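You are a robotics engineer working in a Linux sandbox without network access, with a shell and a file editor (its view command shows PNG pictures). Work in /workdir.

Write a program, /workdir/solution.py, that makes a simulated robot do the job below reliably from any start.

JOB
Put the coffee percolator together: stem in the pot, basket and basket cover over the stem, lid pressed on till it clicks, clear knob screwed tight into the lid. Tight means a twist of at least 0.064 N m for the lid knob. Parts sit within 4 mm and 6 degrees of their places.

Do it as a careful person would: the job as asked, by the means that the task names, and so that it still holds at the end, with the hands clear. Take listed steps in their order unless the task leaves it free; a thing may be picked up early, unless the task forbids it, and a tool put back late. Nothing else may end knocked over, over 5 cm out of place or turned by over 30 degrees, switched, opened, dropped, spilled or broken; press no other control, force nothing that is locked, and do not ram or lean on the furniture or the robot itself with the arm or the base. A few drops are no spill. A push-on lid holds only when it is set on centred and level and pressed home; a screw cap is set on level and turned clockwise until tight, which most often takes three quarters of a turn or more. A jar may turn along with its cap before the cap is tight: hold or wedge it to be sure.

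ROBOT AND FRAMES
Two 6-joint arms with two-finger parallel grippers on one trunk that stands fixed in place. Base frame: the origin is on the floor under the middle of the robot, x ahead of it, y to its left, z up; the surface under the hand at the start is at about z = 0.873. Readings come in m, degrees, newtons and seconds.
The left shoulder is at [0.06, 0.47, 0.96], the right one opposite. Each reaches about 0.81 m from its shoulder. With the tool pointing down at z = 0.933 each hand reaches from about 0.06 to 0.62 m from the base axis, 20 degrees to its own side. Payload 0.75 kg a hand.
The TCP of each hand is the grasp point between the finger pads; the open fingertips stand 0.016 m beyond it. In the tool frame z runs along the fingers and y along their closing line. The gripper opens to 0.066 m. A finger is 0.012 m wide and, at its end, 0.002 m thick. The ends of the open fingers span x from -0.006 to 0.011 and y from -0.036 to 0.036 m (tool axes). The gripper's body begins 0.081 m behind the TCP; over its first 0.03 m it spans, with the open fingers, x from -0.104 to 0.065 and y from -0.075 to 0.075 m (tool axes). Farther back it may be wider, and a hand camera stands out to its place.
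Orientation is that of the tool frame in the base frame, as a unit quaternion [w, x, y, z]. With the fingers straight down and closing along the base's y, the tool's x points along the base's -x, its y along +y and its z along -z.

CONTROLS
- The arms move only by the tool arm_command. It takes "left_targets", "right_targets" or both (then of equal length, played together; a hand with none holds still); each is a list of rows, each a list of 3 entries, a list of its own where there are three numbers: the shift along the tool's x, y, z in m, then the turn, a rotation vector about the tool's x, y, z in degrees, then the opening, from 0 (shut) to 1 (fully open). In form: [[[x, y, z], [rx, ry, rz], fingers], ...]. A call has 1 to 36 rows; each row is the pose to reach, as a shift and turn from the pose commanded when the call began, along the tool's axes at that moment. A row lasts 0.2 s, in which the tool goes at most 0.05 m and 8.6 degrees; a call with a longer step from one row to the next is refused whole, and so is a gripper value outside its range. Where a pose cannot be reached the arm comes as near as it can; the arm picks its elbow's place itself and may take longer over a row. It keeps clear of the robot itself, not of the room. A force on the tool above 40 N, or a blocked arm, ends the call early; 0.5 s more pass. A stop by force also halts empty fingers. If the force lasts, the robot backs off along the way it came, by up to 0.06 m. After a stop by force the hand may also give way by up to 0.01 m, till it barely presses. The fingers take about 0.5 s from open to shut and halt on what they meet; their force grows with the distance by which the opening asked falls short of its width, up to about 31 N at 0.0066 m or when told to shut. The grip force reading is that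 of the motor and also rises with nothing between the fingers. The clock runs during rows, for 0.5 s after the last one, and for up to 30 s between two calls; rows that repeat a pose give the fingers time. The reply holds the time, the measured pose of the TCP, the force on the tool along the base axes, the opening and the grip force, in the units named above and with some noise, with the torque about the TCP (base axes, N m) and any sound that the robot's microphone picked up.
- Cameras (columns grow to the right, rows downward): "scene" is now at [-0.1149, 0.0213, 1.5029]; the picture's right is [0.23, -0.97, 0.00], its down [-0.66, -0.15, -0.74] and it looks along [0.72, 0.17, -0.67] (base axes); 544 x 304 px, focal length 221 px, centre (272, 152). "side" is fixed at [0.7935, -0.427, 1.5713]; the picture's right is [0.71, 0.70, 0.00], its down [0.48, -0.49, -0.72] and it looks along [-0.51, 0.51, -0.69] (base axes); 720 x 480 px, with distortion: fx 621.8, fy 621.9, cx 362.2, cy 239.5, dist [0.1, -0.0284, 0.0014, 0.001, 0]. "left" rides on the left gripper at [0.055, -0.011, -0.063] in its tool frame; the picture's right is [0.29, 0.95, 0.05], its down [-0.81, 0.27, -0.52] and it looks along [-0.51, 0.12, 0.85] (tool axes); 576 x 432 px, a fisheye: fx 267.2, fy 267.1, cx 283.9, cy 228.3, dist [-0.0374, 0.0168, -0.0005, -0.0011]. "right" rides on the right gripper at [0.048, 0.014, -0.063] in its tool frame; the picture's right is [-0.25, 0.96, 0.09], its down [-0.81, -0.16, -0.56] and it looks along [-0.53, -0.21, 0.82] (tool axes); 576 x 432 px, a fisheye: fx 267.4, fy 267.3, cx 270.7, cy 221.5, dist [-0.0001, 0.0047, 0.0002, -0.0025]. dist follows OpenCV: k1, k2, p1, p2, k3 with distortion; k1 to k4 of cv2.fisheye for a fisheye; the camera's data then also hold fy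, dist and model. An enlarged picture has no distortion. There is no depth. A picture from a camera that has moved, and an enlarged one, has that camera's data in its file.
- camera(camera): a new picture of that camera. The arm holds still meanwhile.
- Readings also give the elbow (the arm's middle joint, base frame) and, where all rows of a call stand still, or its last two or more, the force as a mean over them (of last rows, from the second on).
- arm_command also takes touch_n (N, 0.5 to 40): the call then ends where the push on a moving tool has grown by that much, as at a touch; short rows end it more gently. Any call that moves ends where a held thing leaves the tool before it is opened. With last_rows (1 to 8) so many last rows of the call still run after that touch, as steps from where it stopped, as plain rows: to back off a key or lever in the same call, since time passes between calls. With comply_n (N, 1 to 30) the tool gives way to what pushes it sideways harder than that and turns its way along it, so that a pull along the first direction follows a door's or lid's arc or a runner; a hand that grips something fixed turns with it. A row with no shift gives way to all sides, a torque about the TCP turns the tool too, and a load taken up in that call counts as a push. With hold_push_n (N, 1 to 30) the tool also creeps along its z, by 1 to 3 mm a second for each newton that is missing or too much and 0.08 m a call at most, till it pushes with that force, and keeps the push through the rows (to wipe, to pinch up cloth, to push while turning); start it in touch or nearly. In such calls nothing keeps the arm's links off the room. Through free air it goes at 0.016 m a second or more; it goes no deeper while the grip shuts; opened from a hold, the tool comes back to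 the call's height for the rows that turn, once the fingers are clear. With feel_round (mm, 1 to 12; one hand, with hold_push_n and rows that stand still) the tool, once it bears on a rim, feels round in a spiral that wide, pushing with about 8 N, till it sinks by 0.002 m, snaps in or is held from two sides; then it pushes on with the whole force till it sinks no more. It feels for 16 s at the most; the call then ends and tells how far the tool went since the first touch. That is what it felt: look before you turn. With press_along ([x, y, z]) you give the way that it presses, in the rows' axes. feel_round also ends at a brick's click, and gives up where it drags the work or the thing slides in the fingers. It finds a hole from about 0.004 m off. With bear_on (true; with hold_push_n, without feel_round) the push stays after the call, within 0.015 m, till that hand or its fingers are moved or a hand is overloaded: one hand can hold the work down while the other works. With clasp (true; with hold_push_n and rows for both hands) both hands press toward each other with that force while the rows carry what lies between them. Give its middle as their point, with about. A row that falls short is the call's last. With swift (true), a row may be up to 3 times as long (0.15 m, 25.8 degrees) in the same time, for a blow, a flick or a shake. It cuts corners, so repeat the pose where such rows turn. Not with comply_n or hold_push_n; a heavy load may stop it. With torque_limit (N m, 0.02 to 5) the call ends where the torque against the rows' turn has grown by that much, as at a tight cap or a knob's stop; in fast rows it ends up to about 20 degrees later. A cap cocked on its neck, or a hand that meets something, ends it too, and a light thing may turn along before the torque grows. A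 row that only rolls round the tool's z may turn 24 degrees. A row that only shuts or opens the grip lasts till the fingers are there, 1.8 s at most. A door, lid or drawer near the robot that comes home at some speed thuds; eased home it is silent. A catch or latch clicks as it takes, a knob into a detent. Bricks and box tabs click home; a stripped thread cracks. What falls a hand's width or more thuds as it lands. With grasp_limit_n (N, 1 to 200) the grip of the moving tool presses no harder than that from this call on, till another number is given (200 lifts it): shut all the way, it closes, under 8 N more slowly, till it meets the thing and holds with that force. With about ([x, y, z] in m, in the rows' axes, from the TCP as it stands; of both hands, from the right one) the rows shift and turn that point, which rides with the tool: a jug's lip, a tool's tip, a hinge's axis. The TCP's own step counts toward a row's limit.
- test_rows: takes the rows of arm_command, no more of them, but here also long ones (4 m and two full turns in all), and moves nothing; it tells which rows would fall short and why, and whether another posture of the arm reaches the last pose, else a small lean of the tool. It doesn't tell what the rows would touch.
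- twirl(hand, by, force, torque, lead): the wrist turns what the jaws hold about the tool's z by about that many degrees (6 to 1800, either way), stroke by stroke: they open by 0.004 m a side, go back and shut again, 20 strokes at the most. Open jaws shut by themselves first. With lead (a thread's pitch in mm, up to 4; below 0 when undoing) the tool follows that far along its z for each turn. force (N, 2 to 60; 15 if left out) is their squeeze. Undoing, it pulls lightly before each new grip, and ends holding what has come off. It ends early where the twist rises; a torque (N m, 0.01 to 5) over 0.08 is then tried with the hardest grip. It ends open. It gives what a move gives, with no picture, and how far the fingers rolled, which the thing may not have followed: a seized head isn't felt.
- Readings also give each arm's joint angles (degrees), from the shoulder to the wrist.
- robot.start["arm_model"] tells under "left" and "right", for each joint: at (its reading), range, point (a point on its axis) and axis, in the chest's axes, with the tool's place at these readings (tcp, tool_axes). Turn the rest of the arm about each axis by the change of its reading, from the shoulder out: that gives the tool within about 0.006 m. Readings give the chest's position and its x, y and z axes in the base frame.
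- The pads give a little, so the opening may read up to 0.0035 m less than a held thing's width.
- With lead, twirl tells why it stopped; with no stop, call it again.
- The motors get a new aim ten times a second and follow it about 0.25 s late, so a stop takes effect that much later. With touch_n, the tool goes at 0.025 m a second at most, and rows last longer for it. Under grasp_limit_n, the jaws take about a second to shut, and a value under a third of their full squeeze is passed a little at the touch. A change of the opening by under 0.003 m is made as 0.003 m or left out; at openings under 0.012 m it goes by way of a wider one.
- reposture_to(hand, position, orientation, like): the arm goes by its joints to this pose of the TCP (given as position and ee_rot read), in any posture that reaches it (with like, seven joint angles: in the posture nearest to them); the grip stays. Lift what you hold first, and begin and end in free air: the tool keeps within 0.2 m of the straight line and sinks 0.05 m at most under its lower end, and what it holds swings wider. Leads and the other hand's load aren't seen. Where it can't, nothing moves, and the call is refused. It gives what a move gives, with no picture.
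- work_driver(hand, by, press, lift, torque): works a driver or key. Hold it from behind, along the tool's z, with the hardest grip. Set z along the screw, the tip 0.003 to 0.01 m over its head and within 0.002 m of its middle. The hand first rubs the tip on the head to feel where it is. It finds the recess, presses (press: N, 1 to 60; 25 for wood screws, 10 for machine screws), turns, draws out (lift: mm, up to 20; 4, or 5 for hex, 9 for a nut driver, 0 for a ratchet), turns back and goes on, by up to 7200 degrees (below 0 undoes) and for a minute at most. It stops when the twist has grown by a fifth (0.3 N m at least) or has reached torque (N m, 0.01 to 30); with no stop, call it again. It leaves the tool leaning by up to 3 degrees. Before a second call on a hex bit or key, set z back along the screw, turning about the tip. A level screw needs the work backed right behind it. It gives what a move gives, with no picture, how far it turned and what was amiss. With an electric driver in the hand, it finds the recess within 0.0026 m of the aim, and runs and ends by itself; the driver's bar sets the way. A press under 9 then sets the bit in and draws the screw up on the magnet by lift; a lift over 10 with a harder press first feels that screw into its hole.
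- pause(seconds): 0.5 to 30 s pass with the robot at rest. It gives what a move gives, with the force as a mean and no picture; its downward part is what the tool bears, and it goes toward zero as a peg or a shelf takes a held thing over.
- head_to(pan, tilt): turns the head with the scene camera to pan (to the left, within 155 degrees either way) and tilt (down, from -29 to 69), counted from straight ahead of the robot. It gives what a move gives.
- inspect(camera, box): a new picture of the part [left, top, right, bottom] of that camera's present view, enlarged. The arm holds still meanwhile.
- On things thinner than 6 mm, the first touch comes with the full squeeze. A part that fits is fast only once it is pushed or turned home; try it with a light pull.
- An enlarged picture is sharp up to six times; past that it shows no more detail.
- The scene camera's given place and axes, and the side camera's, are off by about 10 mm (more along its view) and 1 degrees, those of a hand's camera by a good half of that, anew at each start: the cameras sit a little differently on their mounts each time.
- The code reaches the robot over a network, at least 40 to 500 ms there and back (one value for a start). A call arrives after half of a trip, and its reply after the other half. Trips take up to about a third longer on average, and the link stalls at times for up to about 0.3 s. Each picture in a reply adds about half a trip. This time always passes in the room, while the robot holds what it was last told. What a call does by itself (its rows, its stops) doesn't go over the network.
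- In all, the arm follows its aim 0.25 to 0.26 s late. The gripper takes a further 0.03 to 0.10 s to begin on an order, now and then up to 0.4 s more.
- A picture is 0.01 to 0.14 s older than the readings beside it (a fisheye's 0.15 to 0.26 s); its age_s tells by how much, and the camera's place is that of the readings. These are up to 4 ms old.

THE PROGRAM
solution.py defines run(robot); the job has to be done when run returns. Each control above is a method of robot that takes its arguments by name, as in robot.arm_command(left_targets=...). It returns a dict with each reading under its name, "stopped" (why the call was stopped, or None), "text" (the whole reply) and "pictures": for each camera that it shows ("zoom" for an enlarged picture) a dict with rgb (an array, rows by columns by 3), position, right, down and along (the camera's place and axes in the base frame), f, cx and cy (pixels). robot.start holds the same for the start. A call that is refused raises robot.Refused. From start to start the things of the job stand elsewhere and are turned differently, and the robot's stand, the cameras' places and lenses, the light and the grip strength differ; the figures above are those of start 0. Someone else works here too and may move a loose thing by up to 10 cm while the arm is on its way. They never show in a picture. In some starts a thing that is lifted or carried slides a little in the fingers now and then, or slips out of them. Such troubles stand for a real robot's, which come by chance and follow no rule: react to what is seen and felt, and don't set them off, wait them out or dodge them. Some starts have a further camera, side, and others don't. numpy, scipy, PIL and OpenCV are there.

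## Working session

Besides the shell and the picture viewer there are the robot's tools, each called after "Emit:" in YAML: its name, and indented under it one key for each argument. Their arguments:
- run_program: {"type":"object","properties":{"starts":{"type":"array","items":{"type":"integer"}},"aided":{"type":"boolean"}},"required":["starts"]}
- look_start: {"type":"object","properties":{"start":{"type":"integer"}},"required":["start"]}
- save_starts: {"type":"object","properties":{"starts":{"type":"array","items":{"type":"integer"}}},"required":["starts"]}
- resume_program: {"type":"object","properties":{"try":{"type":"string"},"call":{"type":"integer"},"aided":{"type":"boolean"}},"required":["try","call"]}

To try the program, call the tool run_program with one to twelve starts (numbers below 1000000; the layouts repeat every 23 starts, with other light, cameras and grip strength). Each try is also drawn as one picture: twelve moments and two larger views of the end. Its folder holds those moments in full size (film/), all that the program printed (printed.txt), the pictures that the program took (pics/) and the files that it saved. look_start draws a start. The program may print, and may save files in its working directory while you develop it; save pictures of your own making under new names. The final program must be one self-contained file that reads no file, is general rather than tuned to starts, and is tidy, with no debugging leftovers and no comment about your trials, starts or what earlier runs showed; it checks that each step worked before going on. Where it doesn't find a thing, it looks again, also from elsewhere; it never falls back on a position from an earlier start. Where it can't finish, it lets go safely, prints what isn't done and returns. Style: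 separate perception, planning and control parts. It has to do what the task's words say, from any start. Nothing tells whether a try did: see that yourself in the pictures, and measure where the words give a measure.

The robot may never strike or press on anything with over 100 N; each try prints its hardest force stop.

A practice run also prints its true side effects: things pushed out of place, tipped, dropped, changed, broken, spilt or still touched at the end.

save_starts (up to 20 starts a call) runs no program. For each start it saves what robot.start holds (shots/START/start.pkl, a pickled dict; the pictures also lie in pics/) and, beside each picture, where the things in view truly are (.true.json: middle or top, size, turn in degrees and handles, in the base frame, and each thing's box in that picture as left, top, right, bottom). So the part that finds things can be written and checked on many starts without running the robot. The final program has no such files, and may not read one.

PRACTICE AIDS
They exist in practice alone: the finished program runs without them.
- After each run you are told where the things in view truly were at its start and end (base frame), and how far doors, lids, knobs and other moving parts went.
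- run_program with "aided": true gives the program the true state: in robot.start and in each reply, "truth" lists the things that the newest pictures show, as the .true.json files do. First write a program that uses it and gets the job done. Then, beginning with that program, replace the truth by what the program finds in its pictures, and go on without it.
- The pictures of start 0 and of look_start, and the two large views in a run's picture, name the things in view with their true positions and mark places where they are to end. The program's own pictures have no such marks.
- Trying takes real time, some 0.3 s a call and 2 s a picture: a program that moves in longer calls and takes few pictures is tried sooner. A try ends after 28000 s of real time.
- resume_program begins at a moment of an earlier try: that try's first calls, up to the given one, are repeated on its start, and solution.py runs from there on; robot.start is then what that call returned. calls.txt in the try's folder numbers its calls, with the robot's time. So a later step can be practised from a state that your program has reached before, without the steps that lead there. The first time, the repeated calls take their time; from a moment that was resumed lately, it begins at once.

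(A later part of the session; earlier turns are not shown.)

```bash
cd /workdir && wc -l src/*.py && cat src/b_shapes.py && cat dev/t_up0.py
```

```text
   103 src/a_geometry.py
   195 src/b_shapes.py
   205 src/c_vision.py
   112 src/d_calibration.py
   178 src/e_search.py
   107 src/f_eyes.py
   142 src/f_world.py
    84 src/g_kinematics.py
   168 src/h_paths.py
   325 src/i_plans.py
   156 src/j_arm.py
   131 src/k_hand.py
   254 src/l_skills.py
   152 src/m_crew.py
   191 src/n_job.py
  2503 total
# ---------------------------------------------------------------------------
# Perception: the shapes of the parts and of the fingers
# ---------------------------------------------------------------------------

class Shape:
    """A solid of revolution about z, its foot at z = 0.

    profile: corners (radius, height) in mm; rings: the corners that show as circles;
    sides: the corners that begin a face with a visible limb; pivot: height of its plainest ring.
    """

    def __init__(self, profile, rings, sides, pivot, clear=False, scale=1.0):
        self.drawing = (profile, rings, sides, pivot, clear)
        self.profile = np.array(profile, float) * MM * scale
        self.rings, self.sides, self.clear, self.scale = rings, sides, clear, scale
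        self.pivot = pivot * MM * scale
        self.radius, self.height = self.profile.max(axis=0)

    def scaled(self, scale):
        return Shape(*self.drawing, scale)

    def outline(self, eye):
        """Points and tangents of the edges that show from the eye (all in the shape's frame)."""
        points, tangents = [], []
        for r, z in self.profile[self.rings]:
            a = np.linspace(0, 2 * np.pi, int(np.clip(3 * r / MM, 30, 120)), endpoint=False)
            points.append(np.c_[r * np.cos(a), r * np.sin(a), z + 0 * a])
            tangents.append(np.c_[-np.sin(a), np.cos(a), 0 * a])
        for i in self.sides:
            (r0, z0), (r1, z1) = self.profile[i:i + 2]
            cosine = (r0 + (r1 - r0) / (z1 - z0) * (eye[2] - z0)) / max(norm(eye[:2]), 1e-9)
            if abs(cosine) < 0.95:
                count = int(np.clip(np.hypot(z1 - z0, r1 - r0) / (1.5 * MM), 3, 50))
                for a in bearing(eye) + np.array([-1, 1]) * np.arccos(cosine):
                    foot, span = heading(a) * r0 + UP * z0, heading(a) * (r1 - r0) + UP * (z1 - z0)
                    points.append(foot + np.outer((np.arange(count) + 0.5) / count, span))
                    tangents.append(np.tile(unit(span), (count, 1)))
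        points, tangents = np.vstack(points), np.vstack(tangents)
        shown = ~self.hides(points, eye)
        return points[shown], tangents[shown]

    def hides(self, points, eye):
        """Which of the points this solid hides from the eye."""
        hidden = np.zeros(len(points), bool)
        if self.clear:
            return hidden
        length, ray = norm(eye - points), unit(eye - points)
        rr = (ray[:, :2] ** 2).sum(1)
        rp = (ray[:, :2] * points[:, :2]).sum(1)
        pp = (points[:, :2] ** 2).sum(1)
        with np.errstate(all="ignore"):
            for (r0, z0), (r1, z1) in zip(self.profile[:-1], self.profile[1:]):
                if z0 == z1:
                    t = (z0 - points[:, 2]) / ray[:, 2]
                    hits = [(t, (np.sqrt(rr * t * t + 2 * rp * t + pp) - r0) / (r1 - r0))]
                else:
                    slope = (r1 - r0) / (z1 - z0)
                    m, n = r0 + slope * (points[:, 2] - z0), slope * ray[:, 2]
                    a, b, c = rr - n * n, rp - m * n, pp - m * m
                    roots = [(sign * np.sqrt(b * b - a * c) - b) / a for sign in (-1, 1)]
                    hits = [(t, (points[:, 2] + t * ray[:, 2] - z0) / (z1 - z0)) for t in roots]
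                for t, share in hits:
                    hidden |= (t > 0.35 * MM) & (t < length) & (share >= 0) & (share <= 1)
        return hidden


SHAPES = {
    "pot": Shape([(0, 0), (51.1, 0), (52.1, 1.45), (49.2, 132.75), (49.86, 132.75), (49.86, 134.95),
                  (47.16, 134.95), (47.16, 132.75), (48, 132.75), (50, 13.1), (40.9, 6.55), (40.9, 3),
                  (0, 3)], rings=[2, 4, 5, 6, 7, 9, 10], sides=[2], pivot=134),
    "stem": Shape([(0, 0), (38.5, 0), (39.44, 3.2), (28.53, 9), (3.83, 20), (3.83, 59), (8.69, 63.65),
                   (3.83, 63.65), (3.83, 141.35), (2.71, 142.85), (0, 142.85)],
                  rings=[2, 3, 6, 8, 9], sides=[4, 7], pivot=3),
    "basket": Shape([(4.33, 0), (37.5, 0), (38.52, 1.95), (38.52, 44.33), (37.33, 44.33), (37.36, 2.7),
                     (6.75, 2.7), (6.75, 43.8), (6.25, 44.3), (4.33, 44.3), (4.33, 0)],
                    rings=[2, 3, 4, 5, 8, 9], sides=[2, 6], pivot=44),
    "cover": Shape([(4.3, 4), (41.67, 0), (40.86, 6.15), (7.71, 7.75), (7.71, 19), (7.22, 19.5),
                    (4.3, 19.5), (4.3, 4)], rings=[1, 2, 3, 5, 6], sides=[1, 3], pivot=6),
    "lid": Shape([(11.3, 15), (44.6, 0), (46, 7.6), (50, 7.6), (50.15, 9.7), (32.2, 17.3),
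                  (18.14, 20.25), (18.14, 32.6), (17.7, 33.1), (12.37, 33.1), (11.3, 31.65), (11.3, 15)],
                 rings=[3, 4, 6, 7, 9, 10], sides=[6], pivot=10),
    "knob": Shape([(0, 0), (9.68, 0), (10.58, 1.2), (10.58, 6.6), (15.07, 6.6), (15.07, 20), (11.4, 25.8),
                   (5.8, 28.4), (0, 28.4)], rings=[1, 3, 4, 5], sides=[2, 4, 5], pivot=12, clear=True),
}


class Body:
    """A shape at a pose."""

    def __init__(self, shape, pose):
        self.shape, self.pose = shape, pose

    def at(self, height):
        return self.pose.p + self.pose.axis * height

    @property
    def middle(self):
        return self.at(self.shape.height / 2)

    @property
    def top(self):
        return self.at(self.shape.height)

    def extent(self):
        """Some points that span the body."""
        round_about = np.array([heading(a) for a in np.arange(12) * np.pi / 6])
        return self.pose.to_world(np.vstack([round_about * r + UP * z for r, z in self.shape.profile]))

    def bottom(self):
        return self.extent()[:, 2].min()

    def crown(self):
        """Some points round the top of the body."""
        points = self.extent()
        return points[np.argsort(points @ self.pose.axis)[-24:]]

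    def outline(self, eye):
        points, tangents = self.shape.outline(self.pose.to_local(eye))
        return self.pose.to_world(points), tangents @ self.pose.R.T

    def hides(self, points, eye):
        return self.shape.hides(self.pose.to_local(points), self.pose.to_local(eye))


class Block:
    """The convex hull of some corners, grown by a margin."""

    def __init__(self, corners, margin=0.0):
        self.planes = ConvexHull(corners).equations - [0, 0, 0, margin]

    def hides(self, points, eye):
        height = points @ self.planes[:, :3].T + self.planes[:, 3]
        rise = (eye - points) @ self.planes[:, :3].T + 1e-12
        enter = np.where(rise < 0, -height / rise, 0).max(axis=1).clip(0, None)
        leave = np.where(rise > 0, -height / rise, 1).min(axis=1).clip(None, 1)
        return enter < leave


def hidden(points, eye, screens):
    """Which of the points any of the screens hides from the eye."""
    return np.any([np.zeros(len(points), bool)] + [screen.hides(points, eye) for screen in screens], axis=0)


# The middle line of the pot's handle as (radius, height), and the corners of the spout opposite to it.
HANDLE = MM * np.array([(52, 116), (78, 116), (89, 104), (86, 52), (77, 42), (54, 36)])
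HANDLE_RADIUS = 6 * MM
SPOUT = MM * np.array([(-69, 0, 131), (-48, -15, 133), (-48, 15, 133), (-51, 0, 85)])


def handle_line(pot, angle):
    """Evenly spaced points along the middle of a handle that points that way."""
    marks = np.r_[0, np.cumsum(norm(np.diff(HANDLE, axis=0)))]
    r, z = [np.interp(np.linspace(0, marks[-1], 40), marks, column) for column in HANDLE.T]
    return pot.pose.p + pot.shape.scale * (np.outer(r, heading(angle)) + np.outer(z, pot.pose.axis))


def spout_corners(pot, angle):
    return pot.pose.p + pot.shape.scale * SPOUT @ turn(UP * angle).T


def handle_and_spout(pot, angle):
    """Blocks that hide what the pot's handle and spout hide."""
    line, girth = handle_line(pot, angle), 1.3 * HANDLE_RADIUS * np.vstack([np.eye(3), -np.eye(3)])
    pieces = [(line[first:first + 11, None] + girth).reshape(-1, 3) for first in range(0, 40, 10)]
    return [Block(corners) for corners in pieces + [spout_corners(pot, angle)]]


# One finger in the tool frame; y counts outward from its gripping face.
FINGER_CORNERS = MM * np.array([
    (7.34, 0.36, 18.09), (7.01, 2.22, 18.51), (-2.54, 0.19, 17.77), (0.94, 2.21, 0.14),
    (-18.54, 7.55, -54.89), (9.46, 6.55, -42.77), (17.89, 6.43, -37.32), (-27.74, 7.18, -52.33),
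    (17.71, 25.05, -34.03), (-2.54, 2.2, 17.77), (-27.74, 28, -52.33)])
FINGER_EDGES = [(1, 8), (0, 2), (2, 7), (3, 4), (3, 5), (0, 6)]


def finger_corners(gap):
    return [(FINGER_CORNERS + [0, gap / 2, 0]) * [1, side, 1] for side in (-1, 1)]


class Fingers:
    """The edges of both fingers that their own camera sees, in the tool frame."""

    pivot, radius, height = 0.0, 0.05, 0.0

    def __init__(self, gap):
        self.gap = gap

    def outline(self, eye):
        points, tangents = [], []
        for corners in finger_corners(self.gap):
            for a, b in corners[np.array(FINGER_EDGES)]:
                shares = np.linspace(0.06, 0.85, 24) if norm(b - a) > 0.02 else np.linspace(0.2, 0.8, 10)
                points.append(a + np.outer(shares, b - a))
                tangents.append(np.tile(unit(b - a), (len(shares), 1)))
        return np.vstack(points), np.vstack(tangents)
def run(robot):
    print([k for k in robot.start])
    S=pickle.load(open('/workdir/shots/190/start.pkl','rb'))
    robot.start={**S,**{k:v for k,v in robot.start.items() if k!='pictures'},'pictures':{}}
    CALLS[0]=109
    J=Job(Counting(robot)); W=J.world; J.look_over()
    for n in('stem','basket','cover'):
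        if n in W.poses: log('false find',n,W.poses[n].p/MM)
    J.ready(J.worker); J.chart(); J.seek_on_counter('knob',False)
    for n in('stem','basket'): W.put(n,W.seat(n)); W.fitted.append(n)
    W.put('cover',W.standing([0.356,0.075])); J.chart(); J.surveyed=True
    h=J.worker; earlier=[]
    for k in range(5):
        h.face(W.body('cover').middle,'cover',earlier,(0.17,0.2)); earlier.append(h.arm.q)
        v=h.camera.look([W.body('cover')],0.012); snap(v,[],[],'under'); keep(v,'under',screens=[flat(x) for x in h.screens('cover')])
    h.park(); dump(J,'up'); log('END')
```

```bash
cd /workdir && cat src/i_plans.py
```

```text
# ---------------------------------------------------------------------------
# Planning: grips, viewpoints and places on the counter
# ---------------------------------------------------------------------------

# For each part: height of the fingertips and width of what they close on (mm), range of the pitch (degrees).
GRIPS = {"pot": (119, 2.7, -50, 60), "stem": (118, 7.7, 0, 55), "basket": (28, 13.5, -30, 40),
         "cover": (10.5, 15.4, -40, 45), "lid": (23, 36.3, -40, 40), "knob": (9, 30.1, -50, 50)}
RIM_RADIUS = 48.5
# Points round handle and spout; they are to stay over the counter, also when the pot turns along with the knob.
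POT_OUTLINE = MM * np.array([(108, 0, 0), (95, 35, 0), (95, -35, 0), (-75, 0, 0)])
# What each part goes into, or over.
MATES = {"stem": "pot", "basket": "stem", "cover": "stem", "lid": "pot", "knob": "lid"}
YAWS = np.arange(-180, 180, 10) * DEG


def opening_for(world, name):
    return world.length(GRIPS[name][1]) + 0.017


def holds(world, name):
    """The ways to hold a part: a cost, and the part in the tool frame."""
    tips, _, least, most = GRIPS[name]
    if name in ("stem", "knob") and world.lies(name):
        least, most = -65, 65
    back = 4 * MM if name in ("cover", "lid") else 7 * MM
    for pitch in np.arange(least, most + 1, 5) * DEG:
        R, height = attitude(0, pitch), world.length(tips) + back * np.cos(pitch) + 4 * MM * abs(np.sin(pitch))
        pads = [UP * height]
        if name == "pot":
            shallower = np.interp(pitch, [45 * DEG, 60 * DEG], [0, 7.5 * MM])
            pads = [np.array([0, side * world.length(RIM_RADIUS), height + shallower]) for side in (-1, 1)]
        for place in pads:
            tool = Pose(place - R @ [PAD_MIDDLE, 0, FINGERTIP - back], R)
            yield (pitch / (40 * DEG)) ** 2, Body(world.shape(name), tool.inverse())


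def carrying(held, foot, yaw):
    """The tool pose that has the held part upright, with its foot at that place."""
    R = turn(UP * yaw) @ swing(DOWNWARD @ held.pose.axis, UP) @ DOWNWARD
    return Pose(foot - R @ held.pose.p, R)


def taking(held, frame, yaw):
    """The tool pose that has the held part in that frame, turned by yaw about its axis."""
    return frame @ carrying(held, np.zeros(3), yaw)


def rightings(world, name):
    """Costs and axes of the frames in which a part may be gripped; it is let go with that frame upright.

    A fallen knob is so near a ball that it may also be turned up by stages, or moved as it lies.
    """
    axis = world.poses[name].axis
    tilt = angle_between(UP, axis) if world.lies(name) else 0.0
    options = [(0, leaning(bearing(axis), tilt))]
    if name == "knob" and tilt:
        ways = YAWS[::6] if tilt > 160 * DEG else [bearing(axis)]
        options += [(rest / 8, leaning(way, tilt - rest * DEG))
                    for rest in FALLEN[name] for way in ways if (rest - 15) * DEG < tilt]
    return options


def grip_frame(world, name, axes=np.eye(3)):
    """The frame with these axes that shares with a part the point where it is gripped."""
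    tips = world.length(GRIPS[name][0]) + 5 * MM
    return Pose(world.body(name).at(tips) - axes[:, 2] * tips, axes)


def hover_height(world):
    """The height at which a part's foot is well clear of the assembly."""
    return max(world.body(name).top[2] for name in world.assembly()) + 0.016


def shortfall(value, wanted):
    return np.maximum(0.0, 1 - value / wanted) ** 2


def distance_to_way(points, start, ends):
    """How far points lie from the straight ways from start to ends."""
    way = ends - start
    share = (((points - start) * way).sum(-1) / np.maximum((way * way).sum(-1), 1e-12)).clip(0, 1)
    return norm(start + way * share[..., None] - points)


class Planner:
    """Chooses poses for one arm, while the other one is at rest."""

    def __init__(self, world, arm):
        self.world, self.arm, self.chain = world, arm, arm.chain
        self.rest = Pose(self.chain.shoulder * [1, 0.85, 1] + [0.22, 0, 0.19], attitude(0, 0))

    def room(self, names, tallest=np.inf):
        """A room with these parts, the other hand, and the clutter up to some height."""
        world = self.world
        tubes = [tube for name in names if name in world.poses for tube in tubes_of(world, name)]
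        clutter = np.minimum(world.worktop.clutter, [np.inf] * 4 + [world.counter + tallest])
        for name, pose in world.poses.items():
            clutter = clutter[norm(clutter[:, :2] - pose.p[:2]) > world.shape(name).radius + 0.025]
        return Room(world.counter, tubes + list(clutter), np.r_[self.rest.p * [1, -1, 1] + UP * 0.08, 0.11])

    def pilot(self, gap, load=None, ignored=(), tallest=np.inf):
        return Pilot(self.chain, self.room(set(self.world.poses) - set(ignored), tallest), gap, load)

    def reach(self, points):
        return norm((points - self.chain.shoulder)[..., :2])

    def strain(self, tool):
        """How awkward a tool pose is for the arm."""
        q = self.chain.inverse(tool)
        if q is None or abs(tool.p[1]) > abs(self.chain.shoulder[1]):
            return np.inf
        leeway = min((q - self.chain.limits[0]).min(), (self.chain.limits[1] - q).min())
        return (4 * shortfall(self.chain.slack(tool), 0.05) + 4 * shortfall(leeway, 20 * DEG)
                + 4 * shortfall(q[4], 40 * DEG) + 0.03 * abs(q - self.arm.q)[5] + 0.1 * q[3] ** 2)

    def approach_costs(self, held, frame, rise, gap, close):
        """For each of YAWS, the cost of coming down by rise to that frame; some parts may be passed close."""
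        upright = [name for name in close if name in self.world.poses and not self.world.lies(name)]
        tight = Pilot(self.chain, self.room(upright, tallest=-1), gap)
        wide, wary = self.pilot(gap, ignored=close, tallest=0.03), self.pilot(gap, ignored=close)
        costs = np.full(len(YAWS), np.inf)
        for k, yaw in enumerate(YAWS):
            tool = taking(held, frame, yaw)
            strain = max(self.strain(tool), self.strain(tool.shifted(UP * rise)))
            if strain < np.inf and abs(tool.R[2, 1]) < 0.18 and (near := tight.clearance(tool)) > 0:
                far = wary.clearance(tool)
                if far > 3 * MM or wide.clearance(tool) > 3 * MM:
                    costs[k] = strain + 4 * shortfall(max(far, -5 * MM), 0.025) + 2 * shortfall(near, 4 * MM)
        return costs

    def standing_costs(self, name, held, frame):
        """For each of YAWS, the cost of taking a part in that frame, or of leaving it there."""
        in_pot = norm((frame.p - self.world.poses["pot"].p)[:2]) < 0.05
        close = [name] + self.world.assembly() * bool(in_pot)
        return self.approach_costs(held, frame, 0.04, opening_for(self.world, name), close)

    def fitting(self, name, held):
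        """Cost, yaw, and height over its seat at which a held part is best let go."""
        world, options = self.world, []
        least, most = np.multiply(GRIPS[name][2:], DEG)
        if not least - 8 * DEG < np.arctan2(-held.pose.axis[0], -held.pose.axis[2]) < most + 8 * DEG:
            return np.inf, 0, 0
        for drop in (0, 0.007, 0.014) if name == "basket" else (0,):
            frame = Pose(world.seat(name).p + UP * drop)
            rise = hover_height(world) + 0.005 - frame.p[2]
            costs = self.approach_costs(held, frame, rise, opening_for(world, name) - 0.007, world.assembly())
            options.append((costs.min() + 80 * drop, YAWS[costs.argmin()], drop))
        return min(options)

    def grip(self, name, spot=None):
        """The cost of taking a part to a spot, or else into the pot, and the grip for it, if there is one."""
        world, best = self.world, (np.inf, None)
        for detour, axes in rightings(world, name)[:1 if spot is None else None]:
            for cost, held in sorted(holds(world, name), key=lambda hold: hold[0]):
                cost += detour
                if cost < best[0]:
                    picks = self.standing_costs(name, held, grip_frame(world, name, axes))
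                    cost += picks.min()
                if cost < best[0] and spot is None:
                    cost += self.fitting(name, held)[0]
                elif cost < best[0]:
                    cost += self.standing_costs(name, held, Pose(spot)).min()
                if cost < best[0]:
                    best = (cost, (held, YAWS[picks.argmin()], axes))
        return best

    def gets_at(self, name):
        """Whether the arm can take a part where it is."""
        return any(self.standing_costs(name, held, grip_frame(self.world, name)).min() < 5
                   for _, held in sorted(holds(self.world, name), key=lambda hold: -hold[0]))

    def rim_grip(self, spot):
        """The cost of drawing the pot to a spot, and the hold and yaw for it; None if there is none."""
        best, foot = (np.inf, None), self.world.poses["pot"].p
        pilot = self.pilot(0.02, ignored=self.world.assembly())
        for lean, held in sorted(holds(self.world, "pot"), key=lambda hold: hold[0]):
            if lean > best[0]:
                break
            costs = 0.5 * lean + self.standing_costs("pot", held, Pose(foot))
            for cost, yaw in zip(costs, YAWS):
                start, end = carrying(held, foot, yaw), carrying(held, spot, yaw)
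                cost += self.strain(end.shifted(UP * 0.04))
                if cost < best[0] and pilot.passable(start, poses_between(start, end, 0.02), lambda tool: 5 * MM):
                    best = (cost, (held, yaw))
        return best

    def over_lid(self, rise):
        """The upright tool pose with the fingertips so far over the lid, and the wrist wound back."""
        top = self.world.body("lid").top
        return Pose(top + UP * (FINGERTIP + rise), attitude(bearing(top - self.chain.shoulder) + 165 * DEG, 0))

    def viewpoints(self, mount, target, distances, screens, earlier):
        """Tool poses that show the target clear of the fingers; first those near, and unlike the earlier ones."""
        pilot, options = self.pilot(FULL_GAP), []
        weights = np.array([1.5, 1, 1, 1.5, 1, 0.5])
        marks = target + np.array([0 * UP] + [0.012 * heading(angle) for angle in YAWS[::9]])
        for yaw, pitch, distance in lattice(YAWS[::2], np.arange(-45, 31, 15) * DEG, distances):
            R = attitude(yaw, pitch)
            tool = Pose(target - R @ mount.to_world(unit([0, -0.4, 1]) * distance), R)
            eye, cost = tool.to_world(mount.p), 0.3 * self.strain(tool)
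            if cost == np.inf or unit(eye - target)[2] < 0.5 or (lost := hidden(marks, eye, screens))[0]:
                continue
            q = self.chain.inverse(tool)
            novelty = min([norm((q - other) * weights) for other in earlier] + [1.6])
            cost += lost.sum() + 0.25 * norm((q - self.arm.q) * weights) - novelty + 3 * distance
            options.append((cost, tool))
        options.sort(key=lambda option: option[0])
        return (tool for _, tool in options if pilot.clearance(tool) > 0.03)

    def asides(self, mount, held, hover, marks):
        """Tool poses beside the hover pose; first those from which hand and load hide the fewest marks."""
        own = [Block(corners, 3 * MM) for corners in finger_corners(self.arm.gap) + [held.extent()]]
        pilot, options = self.pilot(self.arm.gap, held), []
        for angle, offset, rise in lattice(YAWS[::3], np.arange(0.03, 0.13, 0.015), [0.005, 0.03, 0.06]):
            tool = hover.shifted(heading(angle) * offset + UP * rise)
            eye = tool @ mount
            seen = unit(marks - eye.p) @ eye.axis > np.cos(40 * DEG)
            seen &= ~hidden(tool.to_local(marks), mount.p, own)
            cost = angle_between(UP, eye.p - marks.mean(axis=0)) ** 2 + 4 * (offset + rise)
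            options.append((cost + 0.3 * self.strain(tool) + 5 * shortfall(seen.mean(), 1), tool))
        options.sort(key=lambda option: option[0])
        return (tool for cost, tool in options if cost < np.inf and pilot.clearance(tool) > 0.01)

    def search_spots(self, name, eye):
        """Places from above which to search the counter for a part; first where most is hidden from the eye."""
        world, spots = self.world, self.spots(0.02)
        spots = spots[np.minimum(self.reach(spots), self.reach(spots * [1, -1, 1])) < 0.72]
        for other in set(world.poses) - {name}:
            spots = spots[norm((spots - world.poses[other].p)[:, :2]) > world.shape(other).radius + 0.035]
        unseen = spots[hidden(spots, eye, world.neighbours(name))]
        crowds = (norm(spots[:, None] - unseen) < 0.04).sum(axis=1)
        return spots[best_apart(spots, crowds - norm(spots - world.poses["pot"].p), 0.13, 10)]

    def pot_spots(self, wanted, limit, bearable):
        """The pot's place, and good ones to draw it to: their costs, and the parts that are in the way."""
        world, foot = self.world, self.world.poses["pot"].p
        radius, worktop = world.shape("pot").radius, world.worktop
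        spots = np.vstack([foot, self.spots(radius + 0.015)])
        narrowest = worktop.room_at(np.linspace(foot, spots, 12)).min(axis=0)
        spots = spots[narrowest >= min(radius, worktop.room_at(foot) - 5 * MM)]
        reach, length = self.reach(spots), norm(spots - foot)
        costs = 8 * (reach - wanted).clip(0) + 5 * (reach > limit) + 1.5 * length + 0.25 * (length > 0)
        for way in world.handle - np.array([0, 35 * DEG]):
            costs += 0.5 * (worktop.room_at(spots[:, None] + POT_OUTLINE @ turn(UP * way).T) == 0).sum(axis=1)
        costs += 2.5 * self.handle_brushes(spots)
        blocked = {}
        for name in world.loose():
            part, girth = world.poses[name].p, world.shape(name).radius
            blocked[name] = (norm(spots - part) < radius + max(girth + 0.02, 0.055)) & (length > 0)
            for out, size in ((0, radius), (0.075, 0.02), (-0.058, 0.012)):
                point = part - heading(world.handle) * out
                needed = min(girth + size + 0.012, norm(point - foot) - 1 * MM)
                blocked[name] |= distance_to_way(point, foot, spots) < needed
            costs += np.where(blocked[name], 1.0, 8 * shortfall(norm(spots - part), 0.15))
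        costs[0] *= reach[0] > bearable
        return [(costs[i], spots[i], [name for name in blocked if blocked[name][i]])
                for i in [0] + best_apart(spots, -costs, 0.04, 12)]

    def handle_brushes(self, spots):
        """For each spot, whether the handle would come against clutter as the pot is drawn there."""
        world, foot, clutter = self.world, self.world.poses["pot"].p[:2], self.world.worktop.clutter
        posts = clutter[clutter[:, 4] > world.counter + 0.03, None, :2] - heading(world.handle)[:2] * 0.085
        needed = norm(posts - foot).min(initial=0.025) - 1 * MM
        return (distance_to_way(posts, foot, spots[:, :2]) < needed).any(axis=0)

    def spots(self, room):
        """Places with that much bare counter round them, not too near the shoulder."""
        worktop = self.world.worktop
        spots = worktop.points.reshape(*worktop.SHAPE, 3)[::2, ::2].reshape(-1, 3)
        spots = spots[(worktop.room_at(spots) > room) & (self.reach(spots) > 0.33)]
        return np.c_[spots[:, :2], np.full(len(spots), self.world.counter)]

    def free_spots(self, name, origin, taker, pot_spot):
        """Costs and places for a part that this arm and the taker reach, off the pot's way to its spot."""
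        world, girth = self.world, self.world.shape(name).radius
        spots = self.spots(girth + 0.015)
        costs = 2 * norm(spots - origin) + 2 * shortfall(world.worktop.room_at(spots) - girth, 0.05)
        for out, size in ((0, 0.055), (0.075, 0.02)):
            apart = distance_to_way(spots - heading(world.handle) * out, world.poses["pot"].p, pot_spot)
            costs += 40 * shortfall(apart - size - max(girth, 0.035), 0.045)
        for other in set(world.loose()) - {name}:
            costs += 40 * shortfall(world.room_round(other, spots) - girth, 0.09 if world.lies(other) else 0.03)
        far = sum(100 * (planner.reach(spots) - 0.5).clip(0) ** 2 for planner in (self, taker, taker))
        return [(costs[i], spots[i]) for i in best_apart(spots, -costs - far, 0.04, 10) if costs[i] < 12]

    def resting_place(self, name, held, taker):
        """The best spot to stand a part on as it is held; None if there is none."""
        spots = self.free_spots(name, self.arm.tool.p, taker, self.world.poses["pot"].p)
        costs = [cost + self.standing_costs(name, held, Pose(spot)).min() for cost, spot in spots]
        return spots[np.argmin(costs)][1] if min(costs, default=np.inf) < np.inf else None

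    def relocation(self, name, taker, pot_spot):
        """Cost and spot of the best move of a part by this arm, to where the taker can fit it from."""
        world, best = self.world, (np.inf, None)
        for cost, spot in self.free_spots(name, world.poses[name].p, taker, pot_spot):
            if cost < best[0]:
                cost += self.grip(name, spot)[0]
            if cost < best[0]:
                later = world.foreseen({name: spot, "pot": pot_spot}, name)
                cost += Planner(later, taker.arm).grip(name, spot)[0]
            if cost < best[0]:
                best = (cost, spot)
        return best


def plan_pot_move(planners, names, reaches):
    """Where the pot is to go for the first arm to fit these parts, which arm draws it, and what is in the way."""
    world, foot = planners[0].world, planners[0].world.poses["pot"].p

    def stranded(state, name):
        return not any(Planner(state, planner.arm).gets_at(name) for planner in planners)

    stuck, best = {name for name in world.loose() if stranded(world, name)}, (np.inf, foot, 0, [])
    for cost, spot, blockers in planners[0].pot_spots(*reaches):
        if cost < best[0]:
            efforts = [0.2 * planner.rim_grip(spot)[0] + rank if norm(spot - foot) else 0
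                       for rank, planner in enumerate(planners)]
            cost += min(efforts)
        if cost < best[0]:
            cut_off = {name for name in set(names) & set(world.loose()) - set(blockers)
                       if stranded(world.foreseen({"pot": spot}, name), name)}
            cost += len(cut_off) + 3 * len(cut_off & stuck) + 100 * len(stuck & set(blockers))
            if cost < best[0]:
                best = (cost, spot, np.argmin(efforts), blockers + sorted(cut_off - stuck))
    return best[1:]
```

```bash
cd /workdir && cat src/f_world.py src/l_skills.py
```

```text
# ---------------------------------------------------------------------------
# Perception: what is believed about the parts
# ---------------------------------------------------------------------------

ORDER = ["stem", "basket", "cover", "lid", "knob"]
# Height of each part's foot over that of the pot when it has been set in, in mm.
SEATS = {"pot": 0.0, "stem": 3.5, "basket": 67.2, "cover": 107.3, "lid": 127.2, "knob": 157.5}
# Tilts (degrees) at which the parts come to rest after a fall, and from which they can be stood up again.
FALLEN = {"stem": [104.5], "basket": [90], "cover": [], "lid": [], "knob": [50, 90, 128, 180]}
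# Tilts at which a part is sought that may lean on something.
LEANS = [10, 20, 30]


class World:
    """Where the parts were last seen, which are in the pot, and which one a search has just shown unmoved."""

    def __init__(self, calibration):
        self.calibration = calibration
        self.poses, self.fitted, self.unmoved = {}, [], None
        self.handle, self.worktop = 0.0, None

    @property
    def counter(self):
        return self.calibration.counter

    def length(self, drawn):
        """A length of the drawings (mm) as it is on these parts (m)."""
        return drawn * MM * self.calibration.scale

    def shape(self, name):
        return SHAPES[name].scaled(self.calibration.scale)

    def body(self, name):
        return Body(self.shape(name), self.poses[name])

    def standing(self, place):
        return Pose([place[0], place[1], self.counter])

    def stands(self, pose):
        """Whether a part at this pose stands upright on the counter."""
        return pose.axis[2] > np.cos(10 * DEG) and abs(pose.p[2] - self.counter) < 0.02

    def lies(self, name):
        return self.poses[name].axis[2] < np.cos(14 * DEG)

    def rests(self, name, tilts):
        """Poses of a part at these tilts and all bearings, as it rests with its middle over the origin."""
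        shape, poses = self.shape(name), []
        for tilt in np.multiply(tilts, DEG):
            count = 1 + int(np.sin(tilt) * np.clip(shape.radius / MM, 20, 36))
            for way in np.arange(count) * 2 * np.pi / count:
                body = Body(shape, Pose(R=leaning(way, tilt)))
                poses.append(body.pose.shifted(-np.r_[body.middle[:2], body.bottom()]))
        return poses

    def seat(self, name):
        return self.poses["pot"].shifted(UP * self.length(SEATS[name]))

    def assembly(self):
        return ["pot", *self.fitted]

    def landmark(self, name):
        """The part by which to find that one, and how high it sits: a lid hides most of its pot."""
        return ("lid", self.length(SEATS["lid"])) if name == "pot" and "lid" in self.fitted else (name, 0.0)

    def loose(self):
        return [name for name in self.poses if name not in self.assembly()]

    def footprint(self, name):
        """Discs (x, y, radius) that cover a part as seen from above."""
        body = self.body(name)
        return np.array([(*body.at(z)[:2], r) for r, z in body.shape.profile])

    def room_round(self, name, points):
        """How far points lie from a part, as seen from above."""
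        discs = self.footprint(name)
        return (norm(points[..., None, :2] - discs[:, :2]) - discs[:, 2]).min(axis=-1)

    def crowding(self, name):
        """The loose parts that may keep a hand from that one, the nearest first."""
        gaps = {other: self.room_round(name, self.body(other).middle) - self.shape(other).radius
                for other in self.loose() if other != name}
        return sorted((other for other in gaps if gaps[other] < 0.07), key=gaps.get)

    def screens(self, but=None):
        """What may hide a part."""
        screens = [self.body(name) for name in self.poses if name != but]
        return screens + handle_and_spout(self.body("pot"), self.handle)

    def neighbours(self, name):
        """What may hide a part that has been moved."""
        return list(map(self.body, self.loose())) if name == "pot" else self.screens(name)

    def put(self, name, pose):
        """Notes where a part is; what is in the pot goes along with it."""
        if name == "pot":
            for inside in filter(self.in_pot, ORDER):
                self.poses[inside] = self.poses[inside].shifted(pose.p - self.poses["pot"].p)
        self.poses[name] = pose

    def note(self, name, sighting):
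        """Takes in a sighting of a part's landmark."""
        height = self.landmark(name)[1]
        self.put(name, resting_pose(sighting, self.counter + height).shifted(-UP * height))

    def adopt_marks(self):
        """Takes over the places of the parts that the calibration has been done on."""
        for name, mark in self.calibration.marks.items():
            self.put(name, self.standing(self.calibration.state[mark:mark + 2]))

    def foreseen(self, spots, due):
        """The world as it will be with some parts at other spots, when that part is due."""
        later = copy.copy(self)
        later.poses = {**self.poses, **{name: Pose(spot) for name, spot in spots.items()}}
        later.fitted = ORDER[:ORDER.index(due)]
        later.poses.update({name: later.seat(name) for name in later.fitted})
        return later

    def in_pot(self, name):
        """Whether a part is in or on the pot, fitted or not."""
        return name in self.poses and norm((self.body(name).middle - self.poses["pot"].p)[:2]) < 0.05


def point_at_height(sighting, mark, height):
    """The point at mark on a sighted part's axis, its depth weighed against the height it should have."""
    point = sighting.at(mark)
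    ray = unit(point - sighting.eye.p)
    vagueness = ray @ np.linalg.inv(sighting.weight[:5, :5] + np.eye(5))[:3, :3] @ ray
    vagueness += (norm(point - sighting.eye.p) * 0.25 * MM / sighting.shape.radius) ** 2
    return point + ray * ray[2] * (height - point[2]) * vagueness / (vagueness * ray[2] ** 2 + (1 * MM) ** 2)


def resting_pose(sighting, level):
    """The pose that a sighting speaks for, given that a part near that level rests on it."""
    shape, pose = sighting.shape, sighting.pose
    mark = shape.pivot if shape.height < 0.14 * shape.scale else 0.1
    if abs(sighting.bottom() - level) > 0.04:
        return pose
    if pose.axis[2] > np.cos(10 * DEG):
        return Pose(point_at_height(sighting, mark, level + mark) - UP * mark)
    height = level + sighting.at(mark)[2] - sighting.bottom()
    return pose.shifted(point_at_height(sighting, mark, height) - sighting.at(mark))
# ---------------------------------------------------------------------------
# Control: taking, setting down and fitting the parts
# ---------------------------------------------------------------------------

TIPS = np.array([0, 0, FINGERTIP])
# The twist that the wrist's own friction shows as, and the twist beyond it to which the knob is tightened (N m).
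WRIST_DRAG, TIGHT = 0.09, 0.1
# The knob is turned in steps of 20 degrees; so many make up a stroke, and half a turn.
STROKE, HALF_TURN = 16, 9


class Hand(Scout):
    """A scout that also handles the parts."""

    def take(self, name, hold, yaw, axes=np.eye(3)):
        """Comes down on a part, or into the basket by its opening, and grips it."""
        arm, world = self.arm, self.world
        outward = axes[:, 2] if name == "basket" else UP
        above = outward * (world.shape(name).height - world.length(GRIPS[name][0]) + 0.012)
        arm.opening = opening_for(world, name)
        self.travel(taking(hold, grip_frame(world, name, axes), yaw).shifted(above + outward * 0.012))
        for _ in range(3):
            moved = self.check_place(name)
            frame = grip_frame(world, name, axes)
            goal = taking(hold, frame, yaw)
            arm.line(goal.shifted(above), 0.008)
            if moved < 5 * MM:
                break
        arm.settle(goal.shifted(above), TIPS, 2 * MM, 4 * MM, 3)
        arm.line(goal, 0.008)
        blocked = norm(arm.miss(goal, TIPS)[:3]) > 6 * MM
        if blocked or norm(arm.settle(goal, TIPS, 1 * MM, 1.2 * MM, 4) / [3.5, 3.5, 5]) > MM:
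            raise Trouble(f"the fingers do not get round the {name}")
        arm.shut()
        if not self.feels(name):
            raise Trouble(f"the fingers have not got hold of the {name}")
        pose = frame if world.lies(name) else world.poses[name]
        self.load, self.held = name, Body(world.shape(name), arm.tool.inverse() @ pose)

    def feels(self, name):
        width = self.world.length(GRIPS[name][1])
        return max(width - 5 * MM, 1 * MM) < self.arm.gap < width + 3 * MM

    def held_pose(self):
        return self.arm.tool @ self.held.pose

    def pick(self, name, grip):
        """Takes a part and lifts it clear."""
        world = self.world
        self.take(name, *grip)
        rise = hover_height(world) - world.poses[name].p[2] if world.in_pot(name) else 0.025
        del world.poses[name]
        self.arm.line(self.arm.tool.shifted(UP * rise), 0.01)
        self.check_hold()

    def check_hold(self):
        """Looks at how the part lies in the fingers."""
        if not self.feels(self.load):
            raise Trouble(f"the {self.load} has slipped")
        sighting = (self.sight(self.load, 0.008, self.held_pose(), 5 * DEG)[1]
                    or self.sight(self.load, 0.016, self.held_pose(), 10 * DEG)[1])
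        if sighting:
            self.held.pose = self.arm.tool.inverse() @ sighting.pose

    def let_go(self, rise=0.04):
        """Opens the fingers and draws them up off the part."""
        arm, name, pose = self.arm, self.load, self.held_pose()
        self.world.put(name, self.world.standing(pose.p) if self.world.stands(pose) else pose)
        self.load = self.held = None
        arm.grip(opening_for(self.world, name) - 0.007)
        self.lift(rise)

    def lift(self, rise):
        self.arm.line(self.arm.chain.raised(self.arm.tool, self.arm.tool.p[2] + rise), 0.01)

    def back_off(self):
        """Opens the empty fingers a little, and draws them up from whatever they are near."""
        if not self.parked():
            self.arm.grip(max(self.arm.opening, self.arm.gap + 0.012))
            self.lift(0.04)

    def set_down(self, spot):
        """Stands the held part on the counter."""
        arm, name = self.arm, self.load
        costs = self.planner.standing_costs(name, self.held, Pose(spot))
        if costs.min() == np.inf:
            raise Trouble(f"there is no way to set the {name} down")
        yaw = YAWS[costs.argmin()]
        self.travel(carrying(self.held, spot + UP * 0.025, yaw))
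        self.check_hold()
        arm.line(carrying(self.held, spot - UP * 2 * MM, yaw), 0.006, free=False)
        self.let_go()
        self.check_place(name)

    def draw_pot(self, spot):
        """Takes the pot by its rim, and draws it over the counter with most of its weight borne."""
        grip = self.planner.rim_grip(spot)[1]
        if not grip:
            raise Trouble("there is no way to take the pot")
        self.take("pot", *grip)
        arm, start = self.arm, self.arm.tool
        shift = (spot - self.world.poses["pot"].p) * [1, 1, 0]
        for step, pace in ((UP * 0.01, 0.004), (UP * 0.01 + shift, 0.01), (shift, 0.004)):
            arm.line(start.shifted(step), pace, free=False)
        self.let_go()
        self.check_place("pot", 0.02)

    def aim_for(self, name, yaw):
        """Looks past the held part at what it goes into or over; returns the middle of that one's top."""
        world, mate = self.world, MATES[name]
        for _ in range(3):
            hover = carrying(self.held, np.r_[world.body(mate).top[:2], hover_height(world)], yaw)
            marks = np.vstack([world.body(part).crown() for part in ("pot", mate)])
            self.travel(*itertools.islice(self.planner.asides(self.camera.mount, self.held, hover, marks), 4))
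            if self.check_place("pot") < 8 * MM:
                break
        top = world.body(mate).top
        sighting = mate != "pot" and self.sight(mate, 5 * MM, tilt=1 * DEG)[1]
        return point_at_height(sighting, sighting.shape.height, top[2]) if sighting else top

    def set_in(self, name):
        """Brings the held part down to its seat; the fingers stay shut."""
        arm, world = self.arm, self.world
        cost, yaw, drop = self.planner.fitting(name, self.held)
        if cost == np.inf:
            raise Trouble(f"the {name} cannot be brought to the pot as it is held")
        top = self.aim_for(name, yaw)
        hover = np.r_[top[:2], hover_height(world)]
        depth = top[2] - world.seat(name).p[2] - drop
        self.check_hold()
        for aside in [0 * UP] * 2 + [1.5 * MM * heading(angle) for angle in YAWS[::9]]:
            arm.line(carrying(self.held, hover + aside, yaw), 0.01)
            if not self.held.shape.clear:
                self.check_hold()
            if self.lower(carrying(self.held, top + aside, yaw), depth):
                return
        arm.line(carrying(self.held, hover, yaw), 0.01)
        raise Trouble(f"the {name} does not go down to its seat")

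    def lower(self, entry, depth):
        """Lowers the held part by depth from the pose at which it enters; tells whether it went in.

        A part that hangs on a chamfer is eased toward the middle.
        """
        arm, foot = self.arm, self.held.pose.p
        if self.load == "stem":
            entry, depth = entry.shifted(-UP * (depth - 0.008)), 0.008
        for height, across in ((9 * MM, 1.0 * MM), (3.5 * MM, 0.6 * MM)):
            arm.line(entry.shifted(UP * height), 0.012 if self.load == "stem" else 0.004)
            arm.settle(entry.shifted(UP * height), foot, across, 2 * MM, 6)
        for sunk in sorted({min(depth + 2 * MM, 0.011), depth + 2 * MM}):
            goal = entry.shifted(-UP * sunk)
            arm.line(goal, 0.004 if sunk < 0.012 else 0.008, free=False)
            if -arm.miss(goal, foot)[2] > 6.5 * MM:
                return False
        for _ in range(2):
            miss = arm.miss(goal, foot)
            if -miss[2] > 3.5 * MM and norm(miss[:2]) > 0.7 * MM:
                arm.nudge(goal, foot, 0.6 * MM, 2 * MM, free=False)
        return self.load != "knob" or -arm.miss(goal, foot)[2] < 5.3 * MM

    def lid_clicked(self):
        """Whether the lid has been heard to click home, and not to pop off since."""
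        sounds = [sound for sound in self.arm.sounds if sound in ("snap", "click", "pop")]
        return bool(sounds) and sounds[-1] != "pop"

    def press_home(self):
        """Pushes down what the fingers hold, ever harder, till the lid clicks."""
        arm, q, point = self.arm, self.arm.q, self.arm.tool.to_world(TIPS)
        for force in (6, 12, 16, 19, 22, 25, 28, 31):
            arm.send([arm.pushing(q, point, force)] * 4)
            if self.lid_clicked():
                break
        self.ease_off(force)

    def ease_off(self, force):
        arm = self.arm
        arm.send([arm.pushing(arm.q, arm.tool.to_world(TIPS), share * force) for share in (0.6, 0.3, 0, 0)])
        arm.unsure[:] = True

    def seated(self, name):
        """Looks at a part that has been set in, notes where it is, and tells whether it sits right."""
        world = self.world
        self.check_place("pot")
        seat, shape = world.seat(name), world.shape(name)
        sighting = self.sight(name, 0.008, seat)[1]
        if not sighting:
            raise Missing(name)
        off = point_at_height(sighting, shape.height, seat.p[2] + shape.height) - UP * shape.height - seat.p
        high = sighting.at(shape.pivot)[2] - seat.p[2] - shape.pivot
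        right = (norm(off[:2]) < 4 * MM and angle_between(sighting.pose.axis, UP) < 5 * DEG
                 and (abs(high) < 3.5 * MM or name == "stem"))
        world.put(name, seat.shifted(off * [1, 1, 0]) if right else sighting.pose)
        return right

    def grip_knob(self):
        """Shuts the fingers on the knob in the lid, with the wrist wound back all the way."""
        arm, world = self.arm, self.world
        arm.opening = opening_for(world, "knob")
        if norm(arm.tool.p - self.planner.over_lid(0.005).p) > 0.01:
            self.travel(self.planner.over_lid(0.035), self.planner.over_lid(0.028))
        else:
            arm.follow([arm.joints_for(self.planner.over_lid(0.007))])
        self.check_place("pot", 0.01)
        goal = self.planner.over_lid(0.005)
        arm.line(goal, 0.008)
        arm.settle(goal, TIPS, 0.7 * MM, 1.5 * MM, 5)
        arm.shut()
        return self.feels("knob")

    def turn_knob(self, twists, force):
        """One clockwise stroke of the wrist on the gripped knob, pushing down; tells whether it came tight.

        A knob that is tight before half a turn sits cocked, and is turned back.
        """
        arm, roll = self.arm, np.eye(6)[5] * self.arm.chain.mirror
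        aim, tight = arm.pushing(arm.q, arm.tool.to_world(TIPS), force), False
        arm.send([aim] * 3)
        for angle in np.arange(1, STROKE + 1) * 20 * DEG:
            arm.send([aim + roll * (angle - back) for back in (10 * DEG, 0, 0)])
            twists.append(arm.twist())
            if tight := min(twists[-2:]) > np.percentile(twists + [WRIST_DRAG] * 6, 40) + TIGHT:
                break
        if tight and len(twists) < HALF_TURN:
            arm.send([aim + roll * back for back in np.arange(angle, 0, -10 * DEG)])
        self.ease_off(force)
        if not self.lid_clicked():
            self.press_home()
        arm.grip(opening_for(self.world, "knob"))
        return tight

    def take_off_knob(self):
        """Lifts the knob between the fingers off the lid, unless the lid comes along; tells whether it did."""
        arm, world = self.arm, self.world
        arm.shut()
        start = arm.tool
        self.lift(0.04)
        if not self.sight("lid", 0.008)[1]:
            arm.line(start, 0.006, free=False)
            arm.grip(opening_for(world, "knob"))
            return False
        self.load = world.fitted.pop()
        self.held = Body(world.shape("knob"), start.inverse() @ world.poses.pop("knob"))
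        return True

    def give_up_load(self):
        """Lowers what is held till it rests on something, and lets it go."""
        arm = self.arm
        while (height := self.held_pose().p[2] - self.world.counter) > 1 * MM:
            goal = arm.tool.shifted(-UP * min(height + 2 * MM, 0.012))
            arm.line(goal, 0.006, free=False)
            if arm.tool.p[2] > goal.p[2] + 0.6 * min(height + 2 * MM, 0.012):
                break
        self.let_go()
```

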